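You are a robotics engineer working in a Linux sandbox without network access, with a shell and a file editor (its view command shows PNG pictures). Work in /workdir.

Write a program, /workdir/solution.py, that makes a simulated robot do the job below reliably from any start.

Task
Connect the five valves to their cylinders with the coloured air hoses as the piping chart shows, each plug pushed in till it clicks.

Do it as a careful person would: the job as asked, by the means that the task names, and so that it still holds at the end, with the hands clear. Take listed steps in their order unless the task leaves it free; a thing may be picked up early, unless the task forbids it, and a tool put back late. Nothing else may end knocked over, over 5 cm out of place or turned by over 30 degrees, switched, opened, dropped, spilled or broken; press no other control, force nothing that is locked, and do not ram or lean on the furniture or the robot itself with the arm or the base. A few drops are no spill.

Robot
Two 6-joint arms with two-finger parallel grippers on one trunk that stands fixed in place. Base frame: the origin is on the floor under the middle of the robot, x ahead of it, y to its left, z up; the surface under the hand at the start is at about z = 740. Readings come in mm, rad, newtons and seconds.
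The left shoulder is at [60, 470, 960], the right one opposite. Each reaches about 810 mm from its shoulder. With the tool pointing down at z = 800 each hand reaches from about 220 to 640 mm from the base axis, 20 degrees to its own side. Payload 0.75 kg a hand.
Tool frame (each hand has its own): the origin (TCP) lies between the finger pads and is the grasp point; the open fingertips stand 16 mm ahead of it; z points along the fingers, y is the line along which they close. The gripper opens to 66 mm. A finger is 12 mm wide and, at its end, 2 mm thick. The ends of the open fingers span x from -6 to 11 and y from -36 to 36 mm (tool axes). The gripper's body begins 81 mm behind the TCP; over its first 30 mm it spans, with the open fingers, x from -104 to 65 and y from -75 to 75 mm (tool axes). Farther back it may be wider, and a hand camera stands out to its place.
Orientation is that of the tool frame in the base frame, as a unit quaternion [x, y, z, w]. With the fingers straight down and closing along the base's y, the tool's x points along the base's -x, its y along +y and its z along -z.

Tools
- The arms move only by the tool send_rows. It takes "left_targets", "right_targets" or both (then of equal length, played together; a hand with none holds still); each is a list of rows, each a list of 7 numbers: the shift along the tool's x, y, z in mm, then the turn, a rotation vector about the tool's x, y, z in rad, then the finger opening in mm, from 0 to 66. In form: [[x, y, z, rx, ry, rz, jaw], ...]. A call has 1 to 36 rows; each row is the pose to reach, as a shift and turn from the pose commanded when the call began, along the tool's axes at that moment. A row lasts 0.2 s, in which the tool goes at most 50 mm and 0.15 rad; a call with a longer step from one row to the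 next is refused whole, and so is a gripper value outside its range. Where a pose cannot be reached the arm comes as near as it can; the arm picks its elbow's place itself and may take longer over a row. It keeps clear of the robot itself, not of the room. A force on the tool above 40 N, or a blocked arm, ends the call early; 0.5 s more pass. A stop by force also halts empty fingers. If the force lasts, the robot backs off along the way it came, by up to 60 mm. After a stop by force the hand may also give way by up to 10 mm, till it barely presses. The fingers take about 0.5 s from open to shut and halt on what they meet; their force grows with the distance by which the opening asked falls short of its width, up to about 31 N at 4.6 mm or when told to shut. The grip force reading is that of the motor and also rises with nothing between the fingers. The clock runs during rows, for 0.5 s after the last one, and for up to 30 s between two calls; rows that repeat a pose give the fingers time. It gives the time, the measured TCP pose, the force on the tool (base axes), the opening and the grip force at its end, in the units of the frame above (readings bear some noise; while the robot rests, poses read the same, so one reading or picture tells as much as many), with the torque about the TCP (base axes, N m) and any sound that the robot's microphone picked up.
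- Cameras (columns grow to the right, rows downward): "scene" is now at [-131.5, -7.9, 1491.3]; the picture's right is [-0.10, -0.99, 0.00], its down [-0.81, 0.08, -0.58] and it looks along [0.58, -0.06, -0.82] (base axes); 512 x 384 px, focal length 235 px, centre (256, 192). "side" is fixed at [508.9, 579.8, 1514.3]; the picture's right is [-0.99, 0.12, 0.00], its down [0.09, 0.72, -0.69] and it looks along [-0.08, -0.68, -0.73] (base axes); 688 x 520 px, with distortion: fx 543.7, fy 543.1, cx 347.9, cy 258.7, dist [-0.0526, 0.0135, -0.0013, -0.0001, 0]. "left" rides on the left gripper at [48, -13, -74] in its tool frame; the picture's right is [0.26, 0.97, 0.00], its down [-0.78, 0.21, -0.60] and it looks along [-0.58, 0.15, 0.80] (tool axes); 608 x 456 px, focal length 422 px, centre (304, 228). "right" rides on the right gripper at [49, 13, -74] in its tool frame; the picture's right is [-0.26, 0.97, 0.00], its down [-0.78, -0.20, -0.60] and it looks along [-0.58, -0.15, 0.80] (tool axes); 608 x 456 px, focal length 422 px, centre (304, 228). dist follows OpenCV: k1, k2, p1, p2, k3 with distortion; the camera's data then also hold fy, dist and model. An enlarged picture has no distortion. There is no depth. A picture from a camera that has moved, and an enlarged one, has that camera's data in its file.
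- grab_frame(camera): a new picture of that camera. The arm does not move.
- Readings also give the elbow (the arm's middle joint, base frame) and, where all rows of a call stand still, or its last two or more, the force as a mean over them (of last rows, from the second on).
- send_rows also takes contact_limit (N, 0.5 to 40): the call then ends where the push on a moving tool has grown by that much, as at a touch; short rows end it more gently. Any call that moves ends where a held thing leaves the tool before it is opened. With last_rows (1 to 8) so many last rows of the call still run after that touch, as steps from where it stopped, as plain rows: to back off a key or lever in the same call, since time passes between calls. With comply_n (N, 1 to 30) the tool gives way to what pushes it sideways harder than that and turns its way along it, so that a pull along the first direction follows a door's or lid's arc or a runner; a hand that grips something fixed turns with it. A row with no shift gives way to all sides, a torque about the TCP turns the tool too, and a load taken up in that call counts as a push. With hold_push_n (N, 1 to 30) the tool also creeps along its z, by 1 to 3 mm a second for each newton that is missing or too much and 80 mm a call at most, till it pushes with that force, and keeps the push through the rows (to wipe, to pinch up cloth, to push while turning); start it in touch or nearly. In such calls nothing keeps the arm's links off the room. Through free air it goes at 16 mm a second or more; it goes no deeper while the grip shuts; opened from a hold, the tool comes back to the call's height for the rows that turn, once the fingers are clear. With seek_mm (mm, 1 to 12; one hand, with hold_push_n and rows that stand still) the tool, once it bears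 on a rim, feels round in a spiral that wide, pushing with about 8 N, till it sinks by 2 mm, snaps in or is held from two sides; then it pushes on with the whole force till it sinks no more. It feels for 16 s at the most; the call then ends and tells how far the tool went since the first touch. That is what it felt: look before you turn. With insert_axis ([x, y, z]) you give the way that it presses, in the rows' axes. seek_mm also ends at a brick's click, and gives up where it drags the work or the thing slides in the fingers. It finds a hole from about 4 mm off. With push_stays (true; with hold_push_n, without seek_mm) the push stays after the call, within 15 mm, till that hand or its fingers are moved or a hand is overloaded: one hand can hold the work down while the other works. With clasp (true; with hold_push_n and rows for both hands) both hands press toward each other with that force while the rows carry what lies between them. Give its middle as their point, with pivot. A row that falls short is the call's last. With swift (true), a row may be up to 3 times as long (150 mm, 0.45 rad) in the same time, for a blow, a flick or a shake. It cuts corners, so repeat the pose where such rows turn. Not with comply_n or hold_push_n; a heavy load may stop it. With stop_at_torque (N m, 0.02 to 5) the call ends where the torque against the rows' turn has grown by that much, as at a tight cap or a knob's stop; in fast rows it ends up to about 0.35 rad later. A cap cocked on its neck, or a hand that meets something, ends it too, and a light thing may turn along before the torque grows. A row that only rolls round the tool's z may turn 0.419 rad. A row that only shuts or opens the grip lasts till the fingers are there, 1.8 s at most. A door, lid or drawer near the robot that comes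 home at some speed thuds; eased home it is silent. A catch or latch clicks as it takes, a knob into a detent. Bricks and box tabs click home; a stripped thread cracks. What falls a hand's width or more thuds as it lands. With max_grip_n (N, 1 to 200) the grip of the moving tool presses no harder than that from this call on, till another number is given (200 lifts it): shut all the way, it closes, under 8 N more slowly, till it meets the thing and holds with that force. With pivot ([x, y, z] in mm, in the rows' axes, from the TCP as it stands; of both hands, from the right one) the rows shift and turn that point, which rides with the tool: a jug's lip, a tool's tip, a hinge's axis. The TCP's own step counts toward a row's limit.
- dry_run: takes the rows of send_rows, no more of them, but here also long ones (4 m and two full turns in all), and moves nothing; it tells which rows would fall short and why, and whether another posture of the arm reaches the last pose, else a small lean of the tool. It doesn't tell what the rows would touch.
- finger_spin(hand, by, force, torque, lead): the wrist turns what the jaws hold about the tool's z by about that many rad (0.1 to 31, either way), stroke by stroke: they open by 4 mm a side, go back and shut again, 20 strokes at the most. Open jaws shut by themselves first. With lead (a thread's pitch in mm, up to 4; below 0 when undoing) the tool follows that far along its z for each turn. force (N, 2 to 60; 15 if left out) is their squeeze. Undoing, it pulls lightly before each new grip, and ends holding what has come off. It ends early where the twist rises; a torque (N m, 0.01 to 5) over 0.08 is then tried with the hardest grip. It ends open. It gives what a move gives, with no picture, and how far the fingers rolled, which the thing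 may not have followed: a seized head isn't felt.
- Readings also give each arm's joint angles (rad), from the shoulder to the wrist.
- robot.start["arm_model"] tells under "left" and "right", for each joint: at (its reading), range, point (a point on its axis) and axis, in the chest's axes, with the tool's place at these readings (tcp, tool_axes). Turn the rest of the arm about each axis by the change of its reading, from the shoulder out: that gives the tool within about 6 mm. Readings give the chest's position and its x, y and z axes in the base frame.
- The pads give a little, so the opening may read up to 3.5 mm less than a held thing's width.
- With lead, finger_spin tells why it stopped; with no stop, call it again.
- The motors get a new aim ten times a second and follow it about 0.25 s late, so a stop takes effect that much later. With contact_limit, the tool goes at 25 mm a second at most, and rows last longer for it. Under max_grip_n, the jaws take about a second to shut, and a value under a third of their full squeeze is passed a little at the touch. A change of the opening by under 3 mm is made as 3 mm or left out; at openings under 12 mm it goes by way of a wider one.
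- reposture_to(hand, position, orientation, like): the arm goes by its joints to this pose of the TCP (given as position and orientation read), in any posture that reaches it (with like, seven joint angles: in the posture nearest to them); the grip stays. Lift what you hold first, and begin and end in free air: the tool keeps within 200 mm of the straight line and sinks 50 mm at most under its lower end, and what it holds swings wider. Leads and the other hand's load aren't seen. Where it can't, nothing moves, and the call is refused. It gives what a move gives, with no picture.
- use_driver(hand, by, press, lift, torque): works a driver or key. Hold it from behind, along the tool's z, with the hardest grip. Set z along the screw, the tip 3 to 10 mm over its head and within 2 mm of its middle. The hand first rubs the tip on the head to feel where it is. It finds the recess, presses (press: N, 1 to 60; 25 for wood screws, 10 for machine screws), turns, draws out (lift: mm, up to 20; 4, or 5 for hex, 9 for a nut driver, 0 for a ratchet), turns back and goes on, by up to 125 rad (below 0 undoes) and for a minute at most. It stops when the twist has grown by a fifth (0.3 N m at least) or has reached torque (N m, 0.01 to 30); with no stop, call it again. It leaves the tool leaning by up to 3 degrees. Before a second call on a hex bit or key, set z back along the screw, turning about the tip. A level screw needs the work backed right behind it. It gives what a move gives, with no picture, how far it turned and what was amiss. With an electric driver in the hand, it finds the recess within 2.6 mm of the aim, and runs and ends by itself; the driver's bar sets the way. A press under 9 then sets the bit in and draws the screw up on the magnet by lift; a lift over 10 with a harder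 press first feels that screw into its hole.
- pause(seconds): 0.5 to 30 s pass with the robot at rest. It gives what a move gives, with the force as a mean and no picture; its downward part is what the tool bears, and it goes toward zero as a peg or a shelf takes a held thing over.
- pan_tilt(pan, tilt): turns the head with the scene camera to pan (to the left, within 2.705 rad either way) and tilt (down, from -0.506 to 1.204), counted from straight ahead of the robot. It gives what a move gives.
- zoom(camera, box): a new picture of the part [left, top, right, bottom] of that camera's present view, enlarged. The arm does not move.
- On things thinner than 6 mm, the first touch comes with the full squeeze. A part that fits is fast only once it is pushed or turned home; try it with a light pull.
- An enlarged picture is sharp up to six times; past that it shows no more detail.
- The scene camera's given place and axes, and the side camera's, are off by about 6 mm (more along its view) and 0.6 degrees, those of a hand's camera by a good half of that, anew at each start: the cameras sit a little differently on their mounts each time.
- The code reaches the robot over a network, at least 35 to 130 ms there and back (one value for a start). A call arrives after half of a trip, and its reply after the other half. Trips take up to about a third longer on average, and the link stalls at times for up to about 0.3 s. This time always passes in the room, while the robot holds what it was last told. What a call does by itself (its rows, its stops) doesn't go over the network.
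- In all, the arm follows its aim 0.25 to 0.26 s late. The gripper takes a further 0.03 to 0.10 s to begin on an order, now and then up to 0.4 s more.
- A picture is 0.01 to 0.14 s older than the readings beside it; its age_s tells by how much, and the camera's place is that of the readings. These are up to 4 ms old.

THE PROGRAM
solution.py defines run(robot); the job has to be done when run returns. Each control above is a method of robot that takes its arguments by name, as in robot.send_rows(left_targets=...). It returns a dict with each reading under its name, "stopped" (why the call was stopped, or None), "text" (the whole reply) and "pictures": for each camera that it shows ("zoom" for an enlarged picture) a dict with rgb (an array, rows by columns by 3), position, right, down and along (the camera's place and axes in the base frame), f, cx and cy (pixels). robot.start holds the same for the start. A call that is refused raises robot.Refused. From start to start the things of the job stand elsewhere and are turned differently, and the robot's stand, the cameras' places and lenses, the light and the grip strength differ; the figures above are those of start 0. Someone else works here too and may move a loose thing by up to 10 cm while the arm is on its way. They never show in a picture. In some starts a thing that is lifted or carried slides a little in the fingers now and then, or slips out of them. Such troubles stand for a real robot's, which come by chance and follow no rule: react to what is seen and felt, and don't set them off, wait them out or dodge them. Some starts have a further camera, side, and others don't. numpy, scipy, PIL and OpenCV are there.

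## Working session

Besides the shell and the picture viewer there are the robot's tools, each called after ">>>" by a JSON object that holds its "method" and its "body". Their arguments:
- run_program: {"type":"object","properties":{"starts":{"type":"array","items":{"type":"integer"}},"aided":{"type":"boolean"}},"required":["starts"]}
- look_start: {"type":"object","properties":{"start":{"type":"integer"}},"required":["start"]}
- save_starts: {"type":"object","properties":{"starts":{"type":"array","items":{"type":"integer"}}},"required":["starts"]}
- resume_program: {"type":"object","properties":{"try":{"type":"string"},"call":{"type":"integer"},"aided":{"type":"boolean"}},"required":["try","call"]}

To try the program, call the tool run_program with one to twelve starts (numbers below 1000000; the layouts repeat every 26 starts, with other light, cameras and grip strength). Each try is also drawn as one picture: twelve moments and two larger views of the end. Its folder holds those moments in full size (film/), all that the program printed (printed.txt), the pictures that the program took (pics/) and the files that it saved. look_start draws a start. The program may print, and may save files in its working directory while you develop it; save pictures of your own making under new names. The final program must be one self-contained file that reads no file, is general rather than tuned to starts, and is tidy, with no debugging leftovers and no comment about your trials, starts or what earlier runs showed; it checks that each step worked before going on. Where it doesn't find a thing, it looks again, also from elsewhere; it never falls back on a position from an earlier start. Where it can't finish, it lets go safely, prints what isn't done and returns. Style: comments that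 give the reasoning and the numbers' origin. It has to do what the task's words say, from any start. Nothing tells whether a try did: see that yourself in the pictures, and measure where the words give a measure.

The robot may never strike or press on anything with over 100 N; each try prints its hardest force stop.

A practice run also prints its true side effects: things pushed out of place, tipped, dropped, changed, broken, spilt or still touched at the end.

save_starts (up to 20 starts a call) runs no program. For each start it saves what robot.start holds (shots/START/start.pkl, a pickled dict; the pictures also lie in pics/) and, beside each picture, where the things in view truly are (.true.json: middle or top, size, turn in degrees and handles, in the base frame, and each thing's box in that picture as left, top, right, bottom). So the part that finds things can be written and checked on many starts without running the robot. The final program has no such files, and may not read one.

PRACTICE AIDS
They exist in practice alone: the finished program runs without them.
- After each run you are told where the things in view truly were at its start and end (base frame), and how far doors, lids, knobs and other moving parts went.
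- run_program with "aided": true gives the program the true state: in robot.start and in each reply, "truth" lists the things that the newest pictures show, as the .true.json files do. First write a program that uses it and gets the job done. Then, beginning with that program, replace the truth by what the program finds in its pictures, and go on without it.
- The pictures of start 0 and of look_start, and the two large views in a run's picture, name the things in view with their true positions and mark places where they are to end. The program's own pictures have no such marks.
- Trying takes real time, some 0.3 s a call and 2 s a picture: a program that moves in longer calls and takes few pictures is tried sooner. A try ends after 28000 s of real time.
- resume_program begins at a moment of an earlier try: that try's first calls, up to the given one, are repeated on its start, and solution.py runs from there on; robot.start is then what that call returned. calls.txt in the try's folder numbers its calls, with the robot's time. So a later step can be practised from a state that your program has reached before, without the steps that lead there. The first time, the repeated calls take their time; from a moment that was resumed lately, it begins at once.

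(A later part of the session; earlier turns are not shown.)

```bash
cd /workdir; cat src/p7_job.py
```

```text
# ---------------------------------------------------------------- the job

BENCH_Z = 740.  # the height given for the work surface; the hands' cameras correct it
MOST_PUSH = 20.
MOST_STEPS = 60  # ten plugs take about fifteen steps; the rest is room for bad luck
HEAD_TURNS = ((-.05, .85), (-.15, .7), (.1, .95), (-.3, .8), (.25, .8))  # pan and tilt

# A port to fill, with the ways to serve it: (cost, hand, far). With `far` the hand first lifts the whole
# hose and lays it out afresh, so that its other plug comes to lie there.
Goal = collections.namedtuple('Goal', 'colour port ways')
# A hand takes a hose at `handle`, which is its plug or (`bare`) the hose itself, and either lays that down
# at `place`, perhaps by way of the places `via`, or plugs it in. By the step `pin` the other hand helps.
Step = collections.namedtuple('Step', 'cost colour port hand grip handle bare place via far pin',
                              defaults=(False, None, (), None, None))


class Job:
    def __init__(self, robot):
        self.robot = Link(robot)
        self.hands = [Hand(self.robot, side) for side in ('left', 'right')]
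        self.head_turns = list(HEAD_TURNS)
        self.colours = self.survey = self.whole = self.camera = None
        self.clicked, self.seated = set(), set()  # ports whose plug has clicked, and those where it still sits
        self.wedged = set()  # ports in which a plug has stuck short of its click
        self.history = []  # the steps so far that have not seated a plug
        self.misjudged = []  # plugs as the head's camera placed them, and as a hand's camera then found them
        self.refuges = []  # where the thing in the hand can be laid down after a setback
        self.pin = None  # the step by which a hand is holding a hose down

    # ---- getting to know the place

    @staticmethod
    def parking(hand):
        """High over the arm's own corner of the bench, out of the head camera's way (base frame)."""
        return frame(tool_turn(-hand.sign * 10 * DEG, 10 * DEG), (330, hand.sign * 430, 1000))

    def park(self, hand):
        hand.forget()
        try:
            travel(hand, hand.pose(hand.arm.angles(self.parking(hand))), self.survey)
        except Setback:
            with contextlib.suppress(Setback):
                hand.step_to(shifted(hand.pose(), 90 * Z - 30 * X))
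            hand.reposture(self.parking(hand))

    def bench_views(self):
        corners = list(itertools.product((190, 620), (-560, 440), (BENCH_Z,))) + [(560, 0, BENCH_Z + 150)]
        return zoom_tiles(self.robot, self.whole, np.array(corners))

    def look_round(self):
        """Finds the rack, and reads the chart if that is still to do, with the head turned anew for each try."""
        while self.head_turns:
            pan, tilt = self.head_turns.pop(0)
            self.robot.pan_tilt(pan=pan, tilt=tilt)
            self.whole = grab(self.robot, 'scene')
            views = self.bench_views()
            found = locate_rack(views, BENCH_Z)
            if found is None:
                continue
            rack, self.camera = found
            self.survey = Survey(views, self.camera)
            if self.colours:
                return True
            for hand in self.hands:
                hand.rack = rack
            column = self.whole.pixels(inverse(self.camera)[:3, 3])[0]
            for edges in sheets(self.whole, column)[:4]:
                self.colours = read_chart(zoom(self.robot, 'scene', edges))
                if self.colours:
                    return True
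        return False

    def calibrate(self, hand):
        """Learns the arm's errors from the rack, seen first from afar and then from the sides."""
        s, middle = hand.sign, 150 if hand.sign > 0 else -170
        stands = [(-220, 0, 220, 0, 15), (-200, 0, 130, 0, 28), (-150, 150, 90, -40, 30), (-190, -110, 80, 40, 36),
                  (-260, 60, 170, -15, 25), (-230, -60, 140, 15, 30), (-160, 0, 60, 0, 40)]
        views = [hand.look()]
        for x, y, z, yaw, lean in stands:
            T = frame(tool_turn(s * yaw * DEG, lean * DEG), (x, middle + s * y, z))
            if len(hand.sightings) == 4 or hand.room(T) < .05:
                continue
            try:
                travel(hand, T, self.survey)
            except Setback:
                continue
            view = hand.look()
            if hand.mount is None or len(views) < 4:
                views.append(view)
                if not hand.find_mount(views):
                    continue
            hand.hide_fingers(view)
            sighting = hand.sight_rack(view, middle, (80, 40, 24)[min(len(hand.sightings), 2)])
            if sighting:
                hand.learn(sighting)
            hand.forget()
            view.hidden[:] = 0
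        self.park(hand)
        return len(hand.sightings) >= 2

    # ---- taking a plug and laying it down

    @staticmethod
    def spot(hand, step, expected, doubt):
        """The handle's pose by the hand's camera, or None if it does not show where it is expected."""
        view, T = hand.look(), hand.to_camera()
        hand.hide_fingers(view)
        if step.bare:
            found = find_hose(view, step.colour, T @ expected @ frame(p=(GRIP, 0, -5)))
            if found is None:
                return None
            # It is gripped as if it were a plug's sleeve, but no lower than the bench allows.
            found = inverse(T) @ found @ frame(p=(-GRIP, 0, -2))
            return shifted(found, max(0, LYING - found[2, 3]) * Z)
        fit = fit_plug(view, step.colour, T @ level(expected), doubt)
        # A plug that seems sunk in the bench by more than the arm's error is nearer to the camera than it seems.
        plug = inverse(T) @ fit.pose
        ray = plug[:3, 3] - inverse(T)[:3, 3]
        return shifted(plug, max(0, LYING - 2 - plug[2, 3]) * ray / ray[2]) if fit.share > .55 else None

    def grasp(self, step):
        """Shuts the fingers on a plug or a hose that lies on the bench; gives the handle's pose."""
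        hand, grip, handle = step.hand, step.grip, step.handle
        hand.jaw = 40.
        travel(hand, grip.poses(handle)[0], self.survey)
        seen = self.spot(hand, step, handle, spread([7, 6, 3.5], [40, 3, 5]))
        hand.jaw = OPENING
        if seen is None:
            # Another hose may cross the line of sight; from higher up it does not.
            hand.step_to(shifted(grip.poses(handle)[1], 45 * Z))
            seen = self.spot(hand, step, handle, spread([7, 6, 3.5], [40, 5, 7]))
        if seen is None:
            raise Setback('it is not where it was')
        for _ in range(3):
            handle = seen
            if grip.cost(hand, handle, self.survey, -4) is None:
                truly = frame(spin(Z, heading(handle)), (*handle[:2, 3], LYING))
                self.misjudged.append((step.handle, truly))
                raise Setback('it lies awkwardly')
            hand.step_to(grip.poses(handle)[1])
            seen = self.spot(hand, step, handle, spread([3.5, 2.5, 2], [40, 2, 2.5]))
            if seen is None:
                break
            off = numbers(inverse(hand.pose()) @ grip.poses(seen)[1])
            if np.linalg.norm(off[:3]) < 7 and np.linalg.norm(off[3:]) < 5 * DEG:
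                handle = seen
                break
        goal = grip.poses(handle)[2]
        # In a rolled grip the lower finger, standing open, meets the bench early.
        floor = shifted(goal, (OPENING - 14) / 2 * abs(np.sin(grip.roll)) * Z)
        hand.step_to(shifted(floor, 13 * Z))
        hand.sink(floor[:3, 3], (7, 2.5, .5, -1.5))  # the last 1.5 mm make sure that the fingertips are at the bench
        if hand.pose()[2, 3] - goal[2, 3] > 3.5:
            # A fingertip may stand on something beside the plug; nearer the plug it slips down between the two.
            hand.set_jaw(11. if step.bare else 19.)
            hand.sink(goal[:3, 3], (0, 0, 0))
            if hand.pose()[2, 3] - goal[2, 3] > 4.5:
                raise Setback('something is in the way of a finger')
        hand.set_jaw(0.)
        self.check_grip(step)
        return handle

    def take(self, step):
        """Grips a plug or a hose and lifts it."""
        hand, handle = step.hand, self.grasp(step)
        hand.held, self.refuges = centred(inverse(hand.pose()) @ handle), [handle]
        if step.port in self.wedged:
            self.refuges = self.places_before(step)
            return
        nipple, survey = apply(handle, 18 * X), self.survey
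        if not step.bare and min(survey.near(nipple, set(COLOURS) - {step.colour}),
                                 survey.value(survey.things, nipple[None])[0] - 10) < 20:
            # Whatever lies over the nipple would be lifted with it and catch on the fingers.
            hand.step_to(shifted(hand.pose(), 5 * Z - 28 * level(handle)[:3, 0]))
        hand.step_to(shifted(hand.pose(), 45 * Z))
        self.check_grip(step)

    @staticmethod
    def check_grip(step):
        """The pads give by some 1.5 mm on the 15 mm sleeve. A hose that rests on others sits higher, where they part."""
        least, most = (.6, 7.2) if step.bare else (11.2, 16.2)
        if not least < step.hand.gap < most:
            raise Setback('the fingers shut to %.0f mm' % step.hand.gap)

    def feel(self, hand, view, colour, search):
        """Sees how the plug lies in the fingers; it searches if told to, or if the plug seems to have slid."""
        hidden, view.hidden = view.hidden, np.zeros_like(view.hidden)
        hand.hide_fingers(view, (-hand.sign,), 2)
        # Against the rack the plug's outline is too unsure to tell its distance any better.
        ray = unit(inverse(hand.mount @ hand.held)[:3, 3])
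        flat = np.eye(6) - .8 * np.outer(np.r_[ray, 0, 0, 0], np.r_[ray, 0, 0, 0])
        fit = fit_plug(view, colour, hand.mount @ hand.held, flat @ spread([.3, .15, .3], [1, .5, .25]) @ flat, False)
        if search or fit.share < hand.clarity - .15:
            other = fit_plug(view, colour, hand.mount @ centred(hand.held), spread([3.5, .4, 2.5], [40, 4, .7]))
            if other.share > fit.share + .1 or not hand.clarity:
                fit = other
            hand.clarity = fit.share
        view.hidden = hidden
        if fit.share < .4:
            raise Setback('the plug does not show in the fingers')
        hand.held = inverse(hand.mount) @ fit.pose

    def lay_down(self, step, place, via=()):
        """Lays what the hand holds at a place on the bench."""
        hand, T = step.hand, step.grip.poses(place)[2]
        for stop in via:
            hand.step_to(step.grip.poses(stop)[2], .4)
        if not via:
            travel(hand, shifted(T, 30 * Z), self.survey, hand.held, .6)
        hand.step_to(shifted(T, 12 * Z))
        hand.sink(T[:3, 3], (6, 2.5))
        self.let_go(step)

    @staticmethod
    def let_go(step):
        step.hand.held = None
        step.hand.set_jaw(OPENING + 9 * step.bare + 19 * bool(step.via))  # a bent hose would wedge in a narrow gap
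        step.hand.step_to(shifted(step.hand.pose(), 45 * Z - 10 * X))

    def places_before(self, step):
        """Places for a plug on the bench before its port, the least crowded first."""
        s = step.hand.sign
        places = [frame(spin(Z, -s * turn * DEG), (x, PORT_Y[step.port] + s * dy, LYING))
                  for turn in (70, 35) for x in (-150, -190, -120) for dy in (0, -40, 40)]
        return sorted(places, key=lambda place: self.crowding(step.colour, place, 10))

    def unpin(self):
        if self.pin:
            pin, self.pin = self.pin, None
            with contextlib.suppress(Setback):
                self.let_go(pin)
            self.park(pin.hand)

    def pay_out(self, step):
        """Draws the hose up out of all the others, and lays it on top of them from `far` toward its port.

        So its second plug comes to lie where it is easy to take, and no finished loop can trap it.
        """
        hand = step.hand
        stages = lowering(hand, hand.held, step.port, step.far, self.survey)
        if stages is None:
            raise Setback('the hose cannot be laid out with this grip')
        top, *downward = stages
        for stage in hoisting(hand, hand.held, step.handle, top, self.survey):
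            travel(hand, carrying(hand.held, stage), self.survey, hand.held, .5)
            if stage[2] > HANG - 1:
                self.unpin()
        self.robot.pause(seconds=2)  # for the swing to die down
        self.refuges = self.places_before(step) + self.refuges
        for stage in downward:
            travel(hand, carrying(hand.held, stage), self.survey, hand.held, .4)

    # ---- plugging it in

    def align(self, hand, colour, port, search=False, wide=0):
        """Places both the plug and the port by one picture."""
        view = hand.look()
        self.feel(hand, view, colour, search)
        hand.hide_fingers(view)
        view.hide(apply(hand.mount @ hand.held, PLUG_HULL), 3)
        for other in self.seated:
            view.hide(apply(hand.to_camera() @ seat(other), PLUG_HULL), 5)
        return hand.sight_rack(view, PORT_Y[port], wide)

    @staticmethod
    def tip(hand, port):
        return apply(hand.pose() @ hand.held, TIP * X) - PORT_Y[port] * Y

    def approach(self, hand, colour, port, aim):
        """Brings the tip up to the port's face at the point `aim` (y, z), without a joint reversing.

        Gives the aim's lead and where the tip touches, or None if the plug has turned in the fingers.
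        """
        for x in (-34, -25, -18, -12, -7.5, -4, -1.5, 1):
            tip = self.tip(hand, port)
            step = x - tip[0]
            if step > .7:
                hand.glide(np.r_[step, np.clip(.8 * (aim - tip[1:]), -.45 * step, .45 * step)])
            if x in (-18, -7.5):
                before = hand.held[:3, 0]
                self.align(hand, colour, port)
                if hand.held[:3, 0] @ before < np.cos(2.5 * DEG):
                    return None
            if x == -1.5:
                lead, touch = hand.aim - hand.q, self.tip(hand, port)[1:]
        return lead, touch

    def push(self, hand, port, roll, lead, patience):
        """Pushes along the port's axis, harder whenever the plug stalls, until it clicks.

        A tip that has not sunk in at `patience` newtons has missed the bore.
        """
        mouth, force, clicks = PORT_Y[port] * Y, 2., self.robot.clicks
        goal = self.tip(hand, port)
        for _ in range(20):
            before = self.tip(hand, port)
            # At its mouth the bore centres the tip, and from there the push keeps its line.
            goal = np.r_[before[0] + 1.2, (before if before[0] < 2.5 else goal)[1:]]
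            hand.press(offering(hand.held, mouth + goal, roll), lead, force * X, mouth)
            depth = self.tip(hand, port)[0]
            if self.robot.clicks > clicks:
                return
            if depth - before[0] < 1.2:
                if force >= MOST_PUSH or (force >= patience and depth < 2):
< truncated lines 307-469 >
...elf, or a place on the hose with the plug so many mm ahead of it.
        """
        colour, port, ways = goal
        grips = [(grip.cost(hand, handle, self.survey), hand, grip) for hand in self.hands
                 for grip in (HOSE_GRIPS if ahead else MOVING_GRIPS)]
        tried = [step.grip for step in self.earlier(colour, handle)]
        grips = [(cost + 30 * tried.count(grip), hand, grip) for cost, hand, grip in grips if cost is not None]
        grips = sorted(grips, key=lambda choice: choice[0])[:8]
        # From a seated plug the hose runs straight for some 85 mm before it bends.
        anchors = [(-90, PORT_Y[p], LYING) for p in self.ports(colour) if p in self.seated]
        reach, end = .88 * (HOSE_LENGTH - 85 - ahead), apply(handle, ahead * X)
        least_way = min(35 + 20 * sum(step.port == port for step in self.history), 100)
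        line = self.survey.lines[colour]
        tail = min(line[:13], line[:-14:-1], key=lambda piece: piece[0] @ handle[:3, 0])
        places, turns = [], range(-25, 26, 25) if ahead else range(-150, 151, 25)
        for x, dy, turn in itertools.product(range(-115, -221, -26), range(-240, 241, 40), turns if grips else []):
            place = plug = frame(spin(Z, heading(handle) + turn * DEG), (x, handle[1, 3] + dy, LYING))
            shift = place[:3, 3] - handle[:3, 3]
            onward = shift @ handle[:3, 0]
            if ahead:  # what is ahead of the fingers is pushed, or else trails after them
                way = unit(end + max(0, onward) * handle[:3, 0] - place[:3, 3])
                plug = frame(spin(Z, np.arctan2(way[1], way[0])), place[:3, 3] + ahead * way)
            if (np.linalg.norm(shift) > least_way and abs(heading(plug)) < 115 * DEG
                    and self.survey.value(self.survey.foreign, plug[None, :3, 3]) > 60
                    and all(.45 * reach < np.linalg.norm(place[:3, 3] - anchor) < reach for anchor in anchors)):
                # Turning is dear, since the hose springs most of the way back; and pushed, it buckles.
                pushed = max(0, -onward)
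                cost = np.linalg.norm(shift) / 4 + abs(turn) + pushed / 4 + max(0, pushed - 80)
                if pushed and not anchors:  # or else its other end slides on, and must stay on the bench
                    cost += 400 * (self.survey.value(self.survey.foreign, tail[:1] + pushed * unit(tail[0] - tail[-1])) < 25)[0]
                cost += 100 * self.crowding(colour, plug, 12) + 600 * self.snags(colour, handle, place)
                places.append((cost, place, plug))
        easiest = min(way[0] for way in ways)
        for cost, place, plug in sorted(places, key=lambda p: p[0])[:120]:
            then = self.direct(goal, plug, 8)
            if then and then.cost < easiest + 40:
                for grip_cost, hand, grip in grips:
                    if grip.cost(hand, place, self.survey) is not None:
                        return Step(then.cost + 40 + cost / 2 + grip_cost, colour, port, hand, grip, handle, ahead > 0, place)
        return None

    def bare_handles(self, colour, line, indices):
        """Places at which a hand can grip a hose itself, as (cost, index in its line, handle)."""
        for i in indices:
            way = line[i - 3] - line[i + 3]
            handle = frame(spin(Z, np.arctan2(way[1], way[0])), line[i]) @ frame(p=-GRIP * X)
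            if any(best_grip(HOSE_GRIPS, hand, handle, self.survey) for hand in self.hands):
                # Near the rack a hose may hang in the air, where the head camera misplaces it.
                yield (150 * self.crowding(colour, handle, 5) + max(0, line[i, 0] + 60)
                       + self.repeats(colour, handle, True)), i, handle

    def tugging(self, goal, line):
        """The step that frees a plug by its hose: from under others, off the rack or up over the bench's edge."""
        hidden = np.clip(HOSE_LENGTH - 5 * len(line), 0, 180)
        handles = self.bare_handles(goal.colour, line, range(10, min(len(line) - 25, 50), 3))
        for cost, i, handle in sorted(handles, key=lambda h: h[0] + h[1])[:4]:
            step = self.moving(goal, handle, 5 * i + hidden)
            if step:
                return step._replace(cost=step.cost + cost + i + 40)
        return None

    def swinging(self, goal, line):
        """The step that lays a half connected hose out toward its empty port, wherever its plug is now."""
        steps = []
        for anchor in self.seated.intersection(self.ports(goal.colour)):
            indices = range(max(4, len(line) - 66), len(line) - 36, 2)  # 180 to 330 mm from the port
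            for cost, i, handle in self.bare_handles(goal.colour, line, indices):
                along = 5 * (len(line) - 1 - i) + np.linalg.norm(line[-1, :2] - (0, PORT_Y[anchor]))
                *via, place = quarter_turn(handle, anchor, np.sign(anchor - goal.port), along)
                cost += 170 + abs(along - 270) / 2 + 3 * max(0, 20 - self.survey.value(self.survey.foreign, line[[i]])[0])
                for hand, grip in itertools.product(self.hands, HOSE_GRIPS):
                    costs = [grip.cost(hand, stop, self.survey) for stop in (handle, *via[:3], place)]
                    if None not in costs:
                        steps.append(Step(cost + max(costs), *goal[:2], hand, grip, handle, True, place, via))
        return cheapest(steps)

    def earlier(self, colour, handle):
        """The steps that have gripped a hose near a place before."""
        return [step for step in self.history
                if step.colour == colour and np.linalg.norm(step.handle[:3, 3] - handle[:3, 3]) < 25]

    def repeats(self, colour, handle, moves):
        """What it costs to grip a hose where a step of the same kind has gripped it before."""
        return sum(80 for step in self.earlier(colour, handle) if (step.place is not None) == moves)

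    def step_for(self, goal, ends, extra=0.):
        """The cheapest way to bring one of some ends to a port; roundabout ones are worked out only if they can win."""
        if not goal.ways:
            return None
        plugs, steps = [plug for plug, _ in ends if plug is not None], []
        for way, least, weight in ((self.direct, 0, 130), (self.moving, 40, 70)):
            for plug in plugs:
                burden = weight * self.crowding(goal.colour, plug) + self.repeats(goal.colour, plug, least > 0)
                if not any(step.cost < least + burden for step in steps) and (step := way(goal, plug)):
                    steps.append(step._replace(cost=step.cost + burden))
        if not any(step.cost < 110 for step in steps):
            steps += [way(goal, line) for _, line in ends for way in (self.tugging, self.swinging)]
        step = cheapest(steps)
        extra += 50 * max(0, sum(earlier.port == goal.port for earlier in self.history) - 2)
        return step and step._replace(cost=step.cost + extra)

    def pinned(self, step):
        """A step for a loose hose, made safe against the loose hoses on top of it, or else made dear.

        They would be lifted along and might fall off the bench. It is best to connect them first, but hoses
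        that are twisted together cover each other; then the other hand holds one down during the lift.
        """
        covers = [c for c in self.survey.over[step.colour] if len(self.empty_ports(c)) == 2]
        pins, helper = [], next(hand for hand in self.hands if hand is not step.hand)
        for colour in covers if step.far is not None else []:
            line = self.survey.lines[colour]
            handles = [(130 * self.crowding(colour, plug) + self.repeats(colour, plug, False), plug, False)
                       for plug, _ in self.loose_ends(colour) if plug is not None]
            handles += [(cost + 60, handle, True)
                        for cost, _, handle in self.bare_handles(colour, line, range(10, len(line) - 10, 6))]
            for cost, handle, bare in handles:
                if helper.sign * (handle[1, 3] - step.handle[1, 3]) > 250:  # a gripper is 150 mm wide
                    if grip := best_grip(HOSE_GRIPS if bare else MOVING_GRIPS, helper, handle, self.survey):
                        pins.append(Step(cost + grip[0], colour, None, helper, grip[1], handle, bare))
        pin = cheapest(pins)
        unheld = len(covers) - (pin is not None or step.place is not None)
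        return step._replace(pin=pin, cost=step.cost + 200 * len(covers) + 400 * max(0, unheld))

    def first_step(self, colour):
        """The step that begins a loose hose.

        If no hand can lift it, it is drawn along the bench: each end to the port on its own side, or it would kink.
        """
        ports, ends = self.empty_ports(colour), self.loose_ends(colour)
        steps = [self.step_for(Goal(colour, port, self.high_ways(colour, port, other)), ends)
                 for port, other in (ports, ports[::-1])]
        if len(ends) == 2 and not any(step and step.cost < 220 for step in steps):
            ends.sort(key=lambda end: -end[1][0, 1])
            for port, end, side in zip(ports, ends, (1, -1)):
                # A hose whose other end lies straight before the port springs out over the bench's edge.
                risk = max(0, 300 - side * (PORT_Y[port] - end[1][-1, 1]))
                steps.append(self.step_for(Goal(colour, port, self.low_ways(port)), [end], 220 + risk))
        return cheapest(map(self.pinned, filter(None, steps)))

    def reseating(self, port):
        """The step that grips a wedged plug afresh, which takes off the strain that made it stick."""
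        plug, colour = shifted(seat(port), -5 * X), self.colours[port]  # it sticks where the latch begins
        steps = [Step(cost + grip[0], colour, port, hand, grip[1], plug) for cost, hand, _ in self.low_ways(port)
                 if (grip := best_grip(PLUGGING_GRIPS, hand, plug, self.survey, -3))]
        return cheapest(steps) if len(self.earlier(colour, plug)) < 3 else None

    def next_step(self):
        """The next step: a hose that is begun is finished, or else the easiest one is begun.

        The one nearest the rack comes first, since the others' loops would cover it, and close to the rack
        their plugs would shut it in for good. So does one that lies across many others.
        """
        if step := cheapest(map(self.reseating, self.wedged)):
            return step
        self.wedged, steps = set(), []
        for colour in COLOURS:
            ports = self.empty_ports(colour)
            if len(ports) == 1:
                goal = Goal(colour, ports[0], self.low_ways(ports[0]))
                steps.append(self.step_for(goal, self.loose_ends(colour), -200))
            elif ports and (step := self.first_step(colour)):
                depth = -self.survey.lines[colour][:, 0].mean()
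                begun = any(earlier.colour == colour and earlier.port is not None for earlier in self.history[-1:])
                under = sum(colour in self.survey.over[c] for c in COLOURS if len(self.empty_ports(c)) == 2)
                steps.append(step._replace(cost=step.cost + depth - 5 * max(0, 80 - depth) - 120 * begun - 60 * under))
        return cheapest(steps)

    # ---- doing it

    def recover(self, step):
        """After a setback: takes the force off, and lays down what the hand holds."""
        hand = step.hand
        with contextlib.suppress(Setback):
            hand.relax()
        if step.port in self.seated | self.wedged:
            with contextlib.suppress(Setback):
                return self.leave_port(hand)
        if hand.held is not None and hand.gap > .6:
            if np.linalg.norm(self.tip(hand, step.port)) < 90:
                with contextlib.suppress(Setback):
                    hand.step_to(shifted(hand.pose(), -20 * X))
            for place in [p for p in self.refuges if step.grip.cost(hand, p, self.survey, -4) is not None][:2]:
                with contextlib.suppress(Setback):
                    return self.lay_down(step, place)
        with contextlib.suppress(Setback):
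            self.let_go(step)

    def carry_out(self, step):
        doing = self.pin = step.pin
        try:
            if self.pin:
                self.grasp(self.pin)
            doing = step
            self.take(step)
            if step.place is None:
                self.plug_in(step)
            else:
                self.lay_down(step, step.place, step.via)
        except (Setback, np.linalg.LinAlgError) as setback:
            print('Setback with the %s hose: %s' % (doing.colour, setback))
            self.recover(doing)
        if step.port not in self.seated:
            self.history.append(doing)
        self.unpin()
        self.park(doing.hand)

    def check_ports(self):
        """Looks at the bench afresh. A port counts as empty again if it looks so and its hose bears that out."""
        survey = self.survey = Survey(self.bench_views(), self.camera)
        self.seated, filled = set(self.clicked), self.clicked | self.wedged
        for port in filled:
            colour = self.colours[port]
            astray = (len(survey.plugs[colour]) > len(set(self.ports(colour)) - filled)
                      or survey.near(np.array([-10, PORT_Y[port], LYING]), [colour]) > 30)
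            if astray and not survey.shows_plug(port, colour):
                self.seated.discard(port)
                self.wedged.discard(port)

    def work(self):
        for hand in self.hands:
            hand.reposture(self.parking(hand))
        if not self.look_round():
            raise Setback('the rack or the chart cannot be made out')
        for hand in self.hands:
            if not self.calibrate(hand):
                raise Setback('the %s hand does not see the rack' % hand.side)
        for _ in range(MOST_STEPS):
            self.check_ports()
            if len(self.seated) == len(PORTS):
                return
            step = self.next_step()
            if step:
                self.carry_out(step)
            elif not self.look_round():
                raise Setback('no loose plug can be seen or reached')
        self.check_ports()


def cheapest(steps):
    return min(filter(None, steps), key=lambda step: step.cost, default=None)


def next_try(misses):
    """The likeliest place of the bore (y, z), given where the tip has met the face."""
    places = np.mgrid[-4:4.1:.25, -4:4.1:.25].reshape(2, -1).T
    odds = (1 + (places ** 2).sum(1) / 1.5) ** -2
    for miss in misses:
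        odds *= 1 - .85 * np.exp(-(((places - miss) ** 2).sum(1) / .9) ** 2)
    return places[cv2.GaussianBlur(odds.reshape(33, 33), (0, 0), 2).argmax()]


def run(robot):
    job = Job(robot)
    try:
        job.work()
    except Setback as setback:
        print('Stopped: %s' % setback)
    empty = [name for port, name in enumerate(PORTS) if port not in job.seated]
    print('Not connected: ' + ', '.join(empty) if empty else 'All ten plugs have clicked into their ports.')
```

```bash
cd /workdir; sed -n 300,475p src/p7_job.py
```

```text
            goal = np.r_[before[0] + 1.2, (before if before[0] < 2.5 else goal)[1:]]
            hand.press(offering(hand.held, mouth + goal, roll), lead, force * X, mouth)
            depth = self.tip(hand, port)[0]
            if self.robot.clicks > clicks:
                return
            if depth - before[0] < 1.2:
                if force >= MOST_PUSH or (force >= patience and depth < 2):
                    return
                force += 3

    def thrust(self, hand, port, roll, lead, patience):
        """Pushes the plug home, or else draws it out again; gives the depth that it reached."""
        clicks = self.robot.clicks
        with contextlib.suppress(Setback):
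            self.push(hand, port, roll, lead, patience)
        with contextlib.suppress(Setback):
            hand.relax()
        depth = self.tip(hand, port)[0]
        if self.robot.clicks == clicks:
            if depth > 4:
                self.wedged.add(port)
            for back in (4, 10):
                hand.step_to(shifted(hand.pose(), -back * X))
            self.wedged.discard(port)
        return depth

    def insert(self, hand, colour, port, roll):
        """Offers the held plug to the port until it clicks, aiming a little differently after each miss."""
        mouth, misses, clicks = PORT_Y[port] * Y, [], self.robot.clicks
        offer = lambda *point: offering(hand.held, mouth + point, roll)
        if port in self.wedged:
            self.thrust(hand, port, roll, hand.aim - hand.q, MOST_PUSH)
            if self.robot.clicks > clicks:
                return None
        travel(hand, offer(-62, 0, 2), self.survey, hand.held, .6)
        sighting = self.align(hand, colour, port)
        if sighting is None:
            hand.step_to(offer(-70, 0, 20))
            sighting = self.align(hand, colour, port, wide=24)
        if sighting is None:
            raise Setback('the port does not show')
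        for attempt in range(7):
            roll = self.check_hold(hand, colour, port)
            hand.step_to(offer(-45, 0, 0))
            if arrival := self.approach(hand, colour, port, next_try(misses)):
                lead, touch = arrival
                if self.thrust(hand, port, roll, lead, 5 + 6 * (attempt % 3 == 2)) < 5.5:
                    misses.append(touch)
                if self.robot.clicks > clicks:
                    return sighting
            hand.step_to(offer(-62, 0, 2))
            self.align(hand, colour, port, True)
        raise Setback('the plug does not go in')

    def check_hold(self, hand, colour, port):
        """The roll for pushing the plug home as it is held now.

        A plug that shows badly, or sits at the very fingertips, is better taken anew than pushed.
        Black shows less against the fingers, and each earlier step for the port lowers the demand.
        """
        excuse = .03 * sum(step.port == port for step in self.history) + .13 * (colour == 'black')
        if hand.clarity < .56 - excuse or apply(hand.held, GRIP * X) @ (np.sin(LEAN), 0, np.cos(LEAN)) > 16.5:
            raise Setback('the plug sits badly in the fingers')
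        way = port_roll(hand, hand.held, port)
        if way is None:
            raise Setback('the port is out of reach with this grip')
        return way[1]

    def plug_in(self, step):
        hand, colour, port, clicks = step.hand, step.colour, step.port, self.robot.clicks
        hand.clarity = 0
        self.feel(hand, hand.look(), colour, True)
        roll = self.check_hold(hand, colour, port)
        if step.far is not None:
            self.pay_out(step)
        try:
            sighting = self.insert(hand, colour, port, roll)
        finally:
            if self.robot.clicks > clicks:
                self.clicked.add(port)
                self.seated.add(port)
                self.wedged.discard(port)
        self.leave_port(hand)
        if sighting:
            hand.learn(sighting)

    @staticmethod
    def leave_port(hand):
        """Opens the fingers and draws them off the plug, back and up."""
        hand.held = None
        hand.set_jaw(OPENING - 3)
        T = hand.pose()
        hand.step_to(shifted(T, -14 * X + 14 * T[:3, :3] @ [-np.sin(LEAN), 0, -np.cos(LEAN)]))
        hand.step_to(shifted(T, -55 * X + 55 * Z))

    # ---- choosing what to do

    def ports(self, colour):
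        return [port for port, c in enumerate(self.colours) if c == colour]

    def empty_ports(self, colour):
        return [port for port in self.ports(colour) if port not in self.seated]

    def loose_ends(self, colour):
        """For each loose end of a hose: its plug (None if that does not show) and the hose's line from there."""
        line = self.survey.lines[colour]
        lines = [line, line[::-1]] if len(line) > 12 else []
        for port in self.seated.intersection(self.ports(colour)):
            lines = sorted(lines, key=lambda line: -np.linalg.norm(line[0] - PORT_Y[port] * Y))[:1]
        plugs = [None] * len(lines)
        for plug in self.survey.plugs[colour][::-1] if lines else []:
            for guess, truly in self.misjudged:
                if np.linalg.norm(apply(guess, 30 * X) - apply(plug, 30 * X)) < 5:
                    plug = truly
            plugs[np.argmin([np.linalg.norm(line[0] - plug[:3, 3]) for line in lines])] = plug
        return list(zip(plugs, lines))

    def crowding(self, colour, plug, margin=0.):
        """From 0 to 1 as other hoses come from just outside the open fingers to touching the sleeve.

        A connected hose may hang in the air, where the head camera misplaces it by some 8 mm.
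        """
        room = min(self.survey.finger_room(plug, [c]) - 8 * (not self.empty_ports(c)) for c in COLOURS if c != colour)
        return np.clip((21 + margin - room) / (9 + margin), 0, 1)

    def snags(self, colour, handle, place):
        """Whether the fingers, carrying a hose from its handle to a place, would drag a connected one along."""
        first, last = (apply(T, GRIP * X) for T in (handle, place))
        fixed = {self.colours[port] for port in self.seated} - {colour}
        above = {c for c in fixed if colour not in self.survey.over[c]}
        way = np.linspace(first, last, 12)
        way = way[np.linalg.norm(way - first, axis=1) > 20]
        return self.survey.near(last, fixed) < 26 or self.survey.near(way, above) < 20

    def low_ways(self, port):
        """The ways to a port with the hose trailing on the bench. Far from its shoulder an arm's weak waist yields."""
        rolls = [(port_roll(hand, PLAIN_HOLD, port), hand) for hand in self.hands]
        lever = lambda hand: abs(apply(hand.rack, PORT_Y[port] * Y)[1] - hand.arm.points[1, 1])
        return [(roll[0] + max(0, lever(hand) - 450) / 1.5, hand, None) for roll, hand in rolls if roll]

    def high_ways(self, colour, port, other):
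        """The ways to a port that lay the hose out afresh, each with the best place for the other port's plug."""
        ways, second = [], Goal(colour, other, self.low_ways(other))
        # A hand lays the hose to its own side. Were the other port not there too, the hose would have to cross itself.
        for cost, hand, _ in (way for way in self.low_ways(port) if way[1].sign * (port - other) > 0):
            places = []
            for awkward, x, out in FAR_PLACES:
                far = np.array([x, PORT_Y[port] + hand.sign * out, LYING])
                plug = frame(spin(Z, hand.sign * 80 * DEG), far - 15 * X)  # it slides a little as it lands
                onward, free = self.direct(second, plug, 8), self.survey.value(self.survey.foreign, far[None])[0]
                if onward and lowering(hand, PLAIN_HOLD, port, far, self.survey):
                    places.append((onward.cost + awkward + max(0, 85 - free) + 40 * self.crowding(colour, plug, 35), far))
            ways += [(cost + c / 2, hand, far) for c, far in sorted(places, key=lambda place: place[0])[:1]]
        return ways

    def direct(self, goal, plug, spare=0.):
        """The step that takes a plug straight to its port, or None."""
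        steps, tried = [], [step.grip for step in self.earlier(goal.colour, plug)]
        for cost, hand, far in goal.ways:
            grip = best_grip(PLUGGING_GRIPS, hand, plug, self.survey, spare, tried)
            if grip:
                if far is not None:  # from the other side a hose is not drawn out first, but torn up under any loops
                    cost += max(0, 100 - hand.sign * plug[1, 3]) * (.7 if self.survey.over[goal.colour] else .2)
                steps.append(Step(cost + grip[0], goal.colour, goal.port, hand, grip[1], plug, far=far))
        return cheapest(steps)

    def moving(self, goal, handle, ahead=0.):
        """The step that lays a plug where it can be gripped for its port, or None.

        The handle is the plug itself, or a place on the hose with the plug so many mm ahead of it.
        """
        colour, port, ways = goal
        grips = [(grip.cost(hand, handle, self.survey), hand, grip) for hand in self.hands
                 for grip in (HOSE_GRIPS if ahead else MOVING_GRIPS)]
        tried = [step.grip for step in self.earlier(colour, handle)]
        grips = [(cost + 30 * tried.count(grip), hand, grip) for cost, hand, grip in grips if cost is not None]
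```

```bash
cd /workdir; cat src/p6_plan.py; ls runs/034_start109 | grep survey
```

```text
# ---------------------------------------------------------------- keeping clear, and choosing grips

# Leant this far, the housing on the gripper's back stays in front of the cylinders' heads,
# and the camera looks at the port from just above the plug.
LEAN = 40 * DEG
OVERHEAD = BENCH + 100  # the fingertips then clear the hoses, which arch up to 50 mm from their ports
OPENING = 27.  # leaves 5 mm beside the sleeve, and passes between seated plugs


def skin(xs, ys, zs, pitch=14):
    """Points over a box."""
    axes = [np.linspace(a, b, int(abs(b - a) / pitch) + 2) for a, b in (xs, ys, zs)]
    grid = np.stack(np.meshgrid(*axes, indexing='ij'), -1)
    inner = np.zeros(grid.shape[:3], bool)
    inner[1:-1, 1:-1, 1:-1] = True
    return grid[~inner]


# The gripper in the tool's axes: rail, motor and wrist, housing, camera; and one finger, y from its pad.
BODY = np.vstack([skin((-28, 28), (-75, 75), (-81, -108)), skin((-32, 32), (-38, 38), (-108, -270), 22),
                  skin((-105, -28), (-22, 22), (-97, -138)), skin((38, 65), (-25, 25), (-72, -98))])
DIGIT = np.vstack([FINGER[:3] + (FINGER[[5, 4, 3]] - FINGER[:3]) * share for share in np.arange(0, 1.1, .25)]
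                  + [skin((-24, 28), (0, 36), (-45, -81), 18)])


def gripper_points(gap):
    finger = DIGIT + gap / 2 * Y
    return np.vstack([finger, finger * (1, -1, 1), BODY])


def rack_clearance(points):
    outside = np.maximum(np.maximum(RACK_BOXES[:, 0] - points[:, None], points[:, None] - RACK_BOXES[:, 1]), 0)
    return np.sqrt((outside ** 2).sum(-1).min())


def clearance(hand, T, gap, survey):
    """The gripper's least distance from the rack, from foreign things and from the robot's own base plate."""
    points = apply(T, gripper_points(gap))
    base = apply(hand.rack, points)
    plate = np.maximum(base[:, 0] - 178, base[:, 2] - 843).min()  # the robot lets it come no nearer than this
    near = points[points[:, 0] > -40]
    return min(rack_clearance(near) if len(near) else 40, survey.clearance(points), plate)


def elbow_clearance(hand, q, survey):
    """The elbow's distance from the wall at the bench's right end; the arm is some 100 mm thick there."""
    return apply(inverse(hand.rack), hand.arm.chain(q)[1][2])[1] - survey.right_end - 50


def level(plug):
    """A plug's frame without its roll."""
    return frame(spin(Z, heading(plug)) @ spin(Y, -np.arcsin(np.clip(plug[2, 0], -1, 1))), plug[:3, 3])


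class Grip:
    """A way to hold a plug by its sleeve: the tool's lean and roll, facing the tip or (backward) the hose."""

    def __init__(self, lean, roll, backward=False):
        self.lean, self.roll, self.backward = lean, roll, backward
        # The pads reach past the sleeve's axis until the lower fingertip is at the bench.
        down = np.array([np.sin(lean), 0, np.cos(lean)])
        past = (8 - 7 * abs(np.sin(roll))) / np.cos(roll)
        tip, along = np.array([4.1, 0, 14.5]), np.array([.1, 0, 1])  # the pad's middle line
        touch = tip + along * ((FINGER[:3] @ down).max() - past - tip @ down) / (along @ down)
        R = tool_turn(np.pi * backward, lean, roll)
        self.tool = frame(R, GRIP * X - R @ touch)  # in the plug's frame

    def poses(self, plug):
        """Where the tool looks from afar, where it looks from just above, and where it grips."""
        T = level(plug) @ self.tool
        back = -spin(Z, heading(plug) + np.pi * self.backward)[:, 0] * (.3 + self.lean)
        return shifted(T, 62 * back + 55 * Z), shifted(T, 11 * back + 22 * Z), T

    def cost(self, hand, plug, survey, spare=0.):
        """How awkward this grip is here, or None if it cannot be had; `spare` asks for more room."""
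        poses, facing = self.poses(plug), wrap(heading(plug) + np.pi * self.backward)
        q = hand.angles(poses[2])
        room = min(hand.arm.room(q), hand.room(poses[0]))
        # The last joint follows the waist and the heading. Past its end it would have to unwind and kink the hose.
        if room < .04 + spare / 100 or abs(facing) > 140 * DEG or abs(q[5] - q[0] - hand.sign * facing) > np.pi:
            return None
        clear = min(clearance(hand, T, OPENING, survey) for T in poses[::-2])
        if clear < 5 + spare:
            return None
        return abs(self.roll) / DEG + 5 * self.backward + 200 * max(0, .15 - room) + 2 * max(0, 14 - clear)


PLUGGING_GRIPS = [Grip(LEAN, roll * DEG) for roll in (0, -12, 12, -24, 24)]
MOVING_GRIPS = [Grip(lean * DEG, roll * DEG, backward) for roll in (0, -18, 18, -36, 36)
                for backward in (False, True) for lean in (20, 40, 0)]
# A bare hose is only 6 mm high, so both fingertips have to come down flat on the bench.
HOSE_GRIPS = [Grip(lean * DEG, 0, backward) for lean in (0, 15) for backward in (False, True)]


def best_grip(grips, hand, plug, survey, spare=0., tried=()):
    """(cost, grip), or None. Grips that were tried in vain give way to others."""
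    best = None
    for grip in grips:
        cost = grip.cost(hand, plug, survey, spare)
        if cost is not None:
            best = min(best or (np.inf, None), (cost + 30 * tried.count(grip), grip), key=lambda choice: choice[0])
            if best[0] < 6:
                break
    return best


def unrolled(held):
    """A held plug's frame (in the tool's) rolled so that its y lies along the tool's."""
    z = unit(np.cross(held[:3, 0], Y))
    return frame(np.c_[held[:3, 0], np.cross(z, held[:3, 0]), z], held[:3, 3])


def centred(held):
    """A held plug's frame as the pads leave it: midway between them, and parallel to them."""
    axis = unit(held[:3, 0] * (1, 0, 1))
    return frame(np.c_[axis, Y, np.cross(axis, Y)], held[:3, 3] * (1, 0, 1))


def offering(held, tip, roll):
    """The tool's pose that holds the plug along X with its tip at a point."""
    return frame(spin(X, roll), np.asarray(tip) - TIP * X) @ inverse(unrolled(held))


def port_roll(hand, held, port):
    """(cost, roll): the least roll about the port's axis at which the arm can push a held plug home."""
    best = None
    for roll in np.array([0, -6, 6, -12, 12, -18, 18, -24, 24, -32, 32]) * DEG:
        first, home = (offering(held, (x, PORT_Y[port], 0), roll) for x in (-55, 14))
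        angles = [hand.angles(first), hand.angles(home)]
        room, clear = min(map(hand.arm.room, angles)), rack_clearance(apply(home, BODY))
        if room > .04 and clear > 2 and not unwinds(*[hand.q] * (hand.held is not None), *angles):
            cost = abs(roll) / DEG + 300 * max(0, .16 - room) + 3 * max(0, 10 - clear)
            best = min(best or (cost, roll), (cost, roll))
    return best


def route(hand, waypoints):
    """Joint angles along straight lines through poses, bending the line where it is hard to follow."""
    angles, start, end = [], hand.pose(), hand.angles(waypoints[-1])
    if hand.arm.room(end) < -.02:
        return None
    for goal in waypoints:
        way = numbers(inverse(start) @ goal)
        count = int(max(np.linalg.norm(way[:3]) / 75, np.linalg.norm(way[3:]) / .35)) + 1
        line = [hand.angles(between(start, goal, (i + 1) / count)) for i in range(count)]
        angles += [q for q in line[:-1] if hand.arm.room(q) > .08] + line[-1:]
        start = goal
    # A wrist joint that would pass its end and come back stays on this side of it.
    return [q for q in angles if (abs(q - hand.q) + abs(q - end) - abs(end - hand.q)).max() < np.pi]


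def route_clearance(hand, angles, survey, gap, loaded):
    """The least clearance on the way, leaving out the first 15 mm, where the tool is known to be free."""
    least, last, start = 99., hand.q, hand.pose()[:3, 3]
    for q in angles:
        count = int(abs(q - last).max() / .07) + 1
        for i in range(count):
            now = last + (q - last) * (i + 1) / count
            T = hand.pose(now)
            if np.linalg.norm(T[:3, 3] - start) > 15:
                points = apply(T, np.vstack([gripper_points(gap)[::3], loaded]))
                least = min(least, clearance(hand, T, gap, survey), points[:, 2].min() - BENCH - 10,
                            rack_clearance(points[-len(loaded):]), elbow_clearance(hand, now, survey))
        last = q
    return least


def travel(hand, goal, survey, held=None, pace=1.):
    """Goes to a pose over the top of all hoses, and higher or farther from the rack if need be."""
    start = hand.pose()
    loaded = np.zeros((1, 3)) if held is None else apply(held, [[TIP, 0, 0], [0, 0, 0]])
    gap = max(hand.gap, hand.jaw)
    wanted = min(14., clearance(hand, goal, gap, survey) - 3, clearance(hand, start, gap, survey))
    best = None
    detours = ((0, 0), (0, -100), (50, -100), (50, -160), (130, -120), (130, -200), (220, -150))
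    for rise, back in detours if held is None else detours[:4]:  # the higher ones would tear a plug from the fingers
        raised = [frame(T[:3, :3], (min(T[0, 3], back), T[1, 3], max(T[2, 3], OVERHEAD + rise))) for T in (start, goal)]
        stops = [T for T, end in zip(raised, (start, goal)) if abs(T - end).max() > 8 and hand.room(T) > 0]
        angles = route(hand, stops + [goal])
        if angles is None or held is not None and unwinds(hand.q, *angles):
            break
        clear = route_clearance(hand, angles, survey, gap, loaded)
        if best is None or clear > best[0] + 1:
            best = clear, angles
        if clear >= wanted:
            break
    if best is None or best[0] < min(3., wanted):
        raise Setback('no clear way')
    hand.follow(best[1], pace)
    if np.linalg.norm(hand.pose()[:3, 3] - goal[:3, 3]) > 25:  # a free arm arrives within 10 mm
        raise Setback('something holds the hand back')


# ---------------------------------------------------------------- carrying a loose hose
# A stage is a place for the held plug: x, y, height over the bench, heading and dip in degrees.
# A hose is stiff. It leaves the plug straight, and its other end hangs some 120 mm behind and 390 mm lower.

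HANG = 490.  # from this height the other end clears all that lies on the bench
# Where a hose can end that makes a quarter turn from its port: how awkward it is, x, and how far to the side.
FAR_PLACES = ((0, -150, 340), (8, -125, 345), (12, -150, 300), (20, -175, 335), (25, -130, 270))
PLAIN_HOLD = inverse(PLUGGING_GRIPS[0].tool)


def carrying(held, stage):
    x, y, height, yaw, dip = stage
    return frame(spin(Z, yaw * DEG) @ spin(Y, dip * DEG), (x, y, BENCH + height)) @ inverse(unrolled(held))


def can_carry(hand, held, stage, survey):
    q = hand.angles(carrying(held, stage))
    return hand.arm.room(q) > .1 and elbow_clearance(hand, q, survey) > 14


def lowering(hand, held, port, far, survey):
    """The stages that set a hanging hose's other end down at `far` and lay it from there toward a port, or None.

    The plug points along the bench until the hose lies, for the bench is shallower than a hose is long.
    """
    s, y, stages = hand.sign, PORT_Y[port], []
    for stage in ((far[0] + 17, far[1] - s * 120, HANG, -s * 82, 0), (far[0] + 17, far[1] - s * 120, 415, -s * 82, 0),
                  (far[0] * .7, far[1] - s * 330, 268, -s * 67, 10),
                  (-80, y + s * max(s * (far[1] - y) - 370, -60), 156, -s * 32, 10)):
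        # An arm at full stretch stays a little to its own side, and lower for that.
        nearby = (stage + k * np.array([0, s * 15, -8, 0, 0]) for k in range(1 if stage[2] > 400 else 5))
        stages.append(next((near for near in nearby if can_carry(hand, held, near, survey)), None))
    return None if any(stage is None for stage in stages) else stages


def hoisting(hand, held, plug, top, survey):
    """The stages that draw a hose up along its own line, which shifts no other, and turn it in the air to `top`."""
    s, (x, y, _) = hand.sign, apply(plug, 200 * X)
    drawn = np.array([np.clip(x, -185, -100), s * min(s * y, 460), 150, heading(plug) / DEG, 0])
    above = np.r_[drawn[:2], HANG, drawn[3:]]
    up = next((stage for stage in np.linspace(above, top, 26) if can_carry(hand, held, stage, survey)), top)
    stages = [drawn, up] if can_carry(hand, held, drawn, survey) else [up]
    if s * up[3] > 0:  # the hose swings round behind the plug, so it turns near the rack
        halfway = up + (top - up) * up[3] / (up[3] - top[3])
        stages.append(np.r_[-90, halfway[1:]])
    return stages + [top]


def quarter_turn(handle, port, side, along):
    """Places through which a hand swings a hose from its port round to one side, holding it `along` mm out.

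    It first draws the hose in and up, which brings an end that hangs over the bench's edge above the bench.
    """
    radius = min(125, (along - 50) / (np.pi / 2))
    last = np.array([-50 - radius, side * (along - 50 - radius * (np.pi / 2 - 1)), 0])
    mouth = np.array([0, PORT_Y[port], LYING])
    turn = wrap(side * 102 * DEG - heading(handle))
    place = lambda point, share: frame(spin(Z, heading(handle) + share * turn), mouth + point)
    first, up = handle[:3, 3] - mouth, .65 * along * Z
    return [place(.65 * first + up, 0), place(.33 * (first + last) + up, .6), place(.7 * last + up, 1),
            place(.9 * last + .4 * up, 1), place(last, 1)]
d0007_survey.jpg
d0031_survey.jpg
d0134_survey.jpg
d0203_survey.jpg
d0253_survey.jpg
d0330_survey.jpg
d0355_survey.jpg
d0426_survey.jpg
d0469_survey.jpg
d0480_survey.jpg
d0491_survey.jpg
d0502_survey.jpg
d0513_survey.jpg
d0537_survey.jpg
d0639_survey.jpg
d0681_survey.jpg
d0703_survey.jpg
d0725_survey.jpg
d0754_survey.jpg
d0765_survey.jpg
d0776_survey.jpg
d0797_survey.jpg
d0818_survey.jpg
d0843_survey.jpg
d0867_survey.jpg
d0889_survey.jpg
d0932_survey.jpg
d0957_survey.jpg
```

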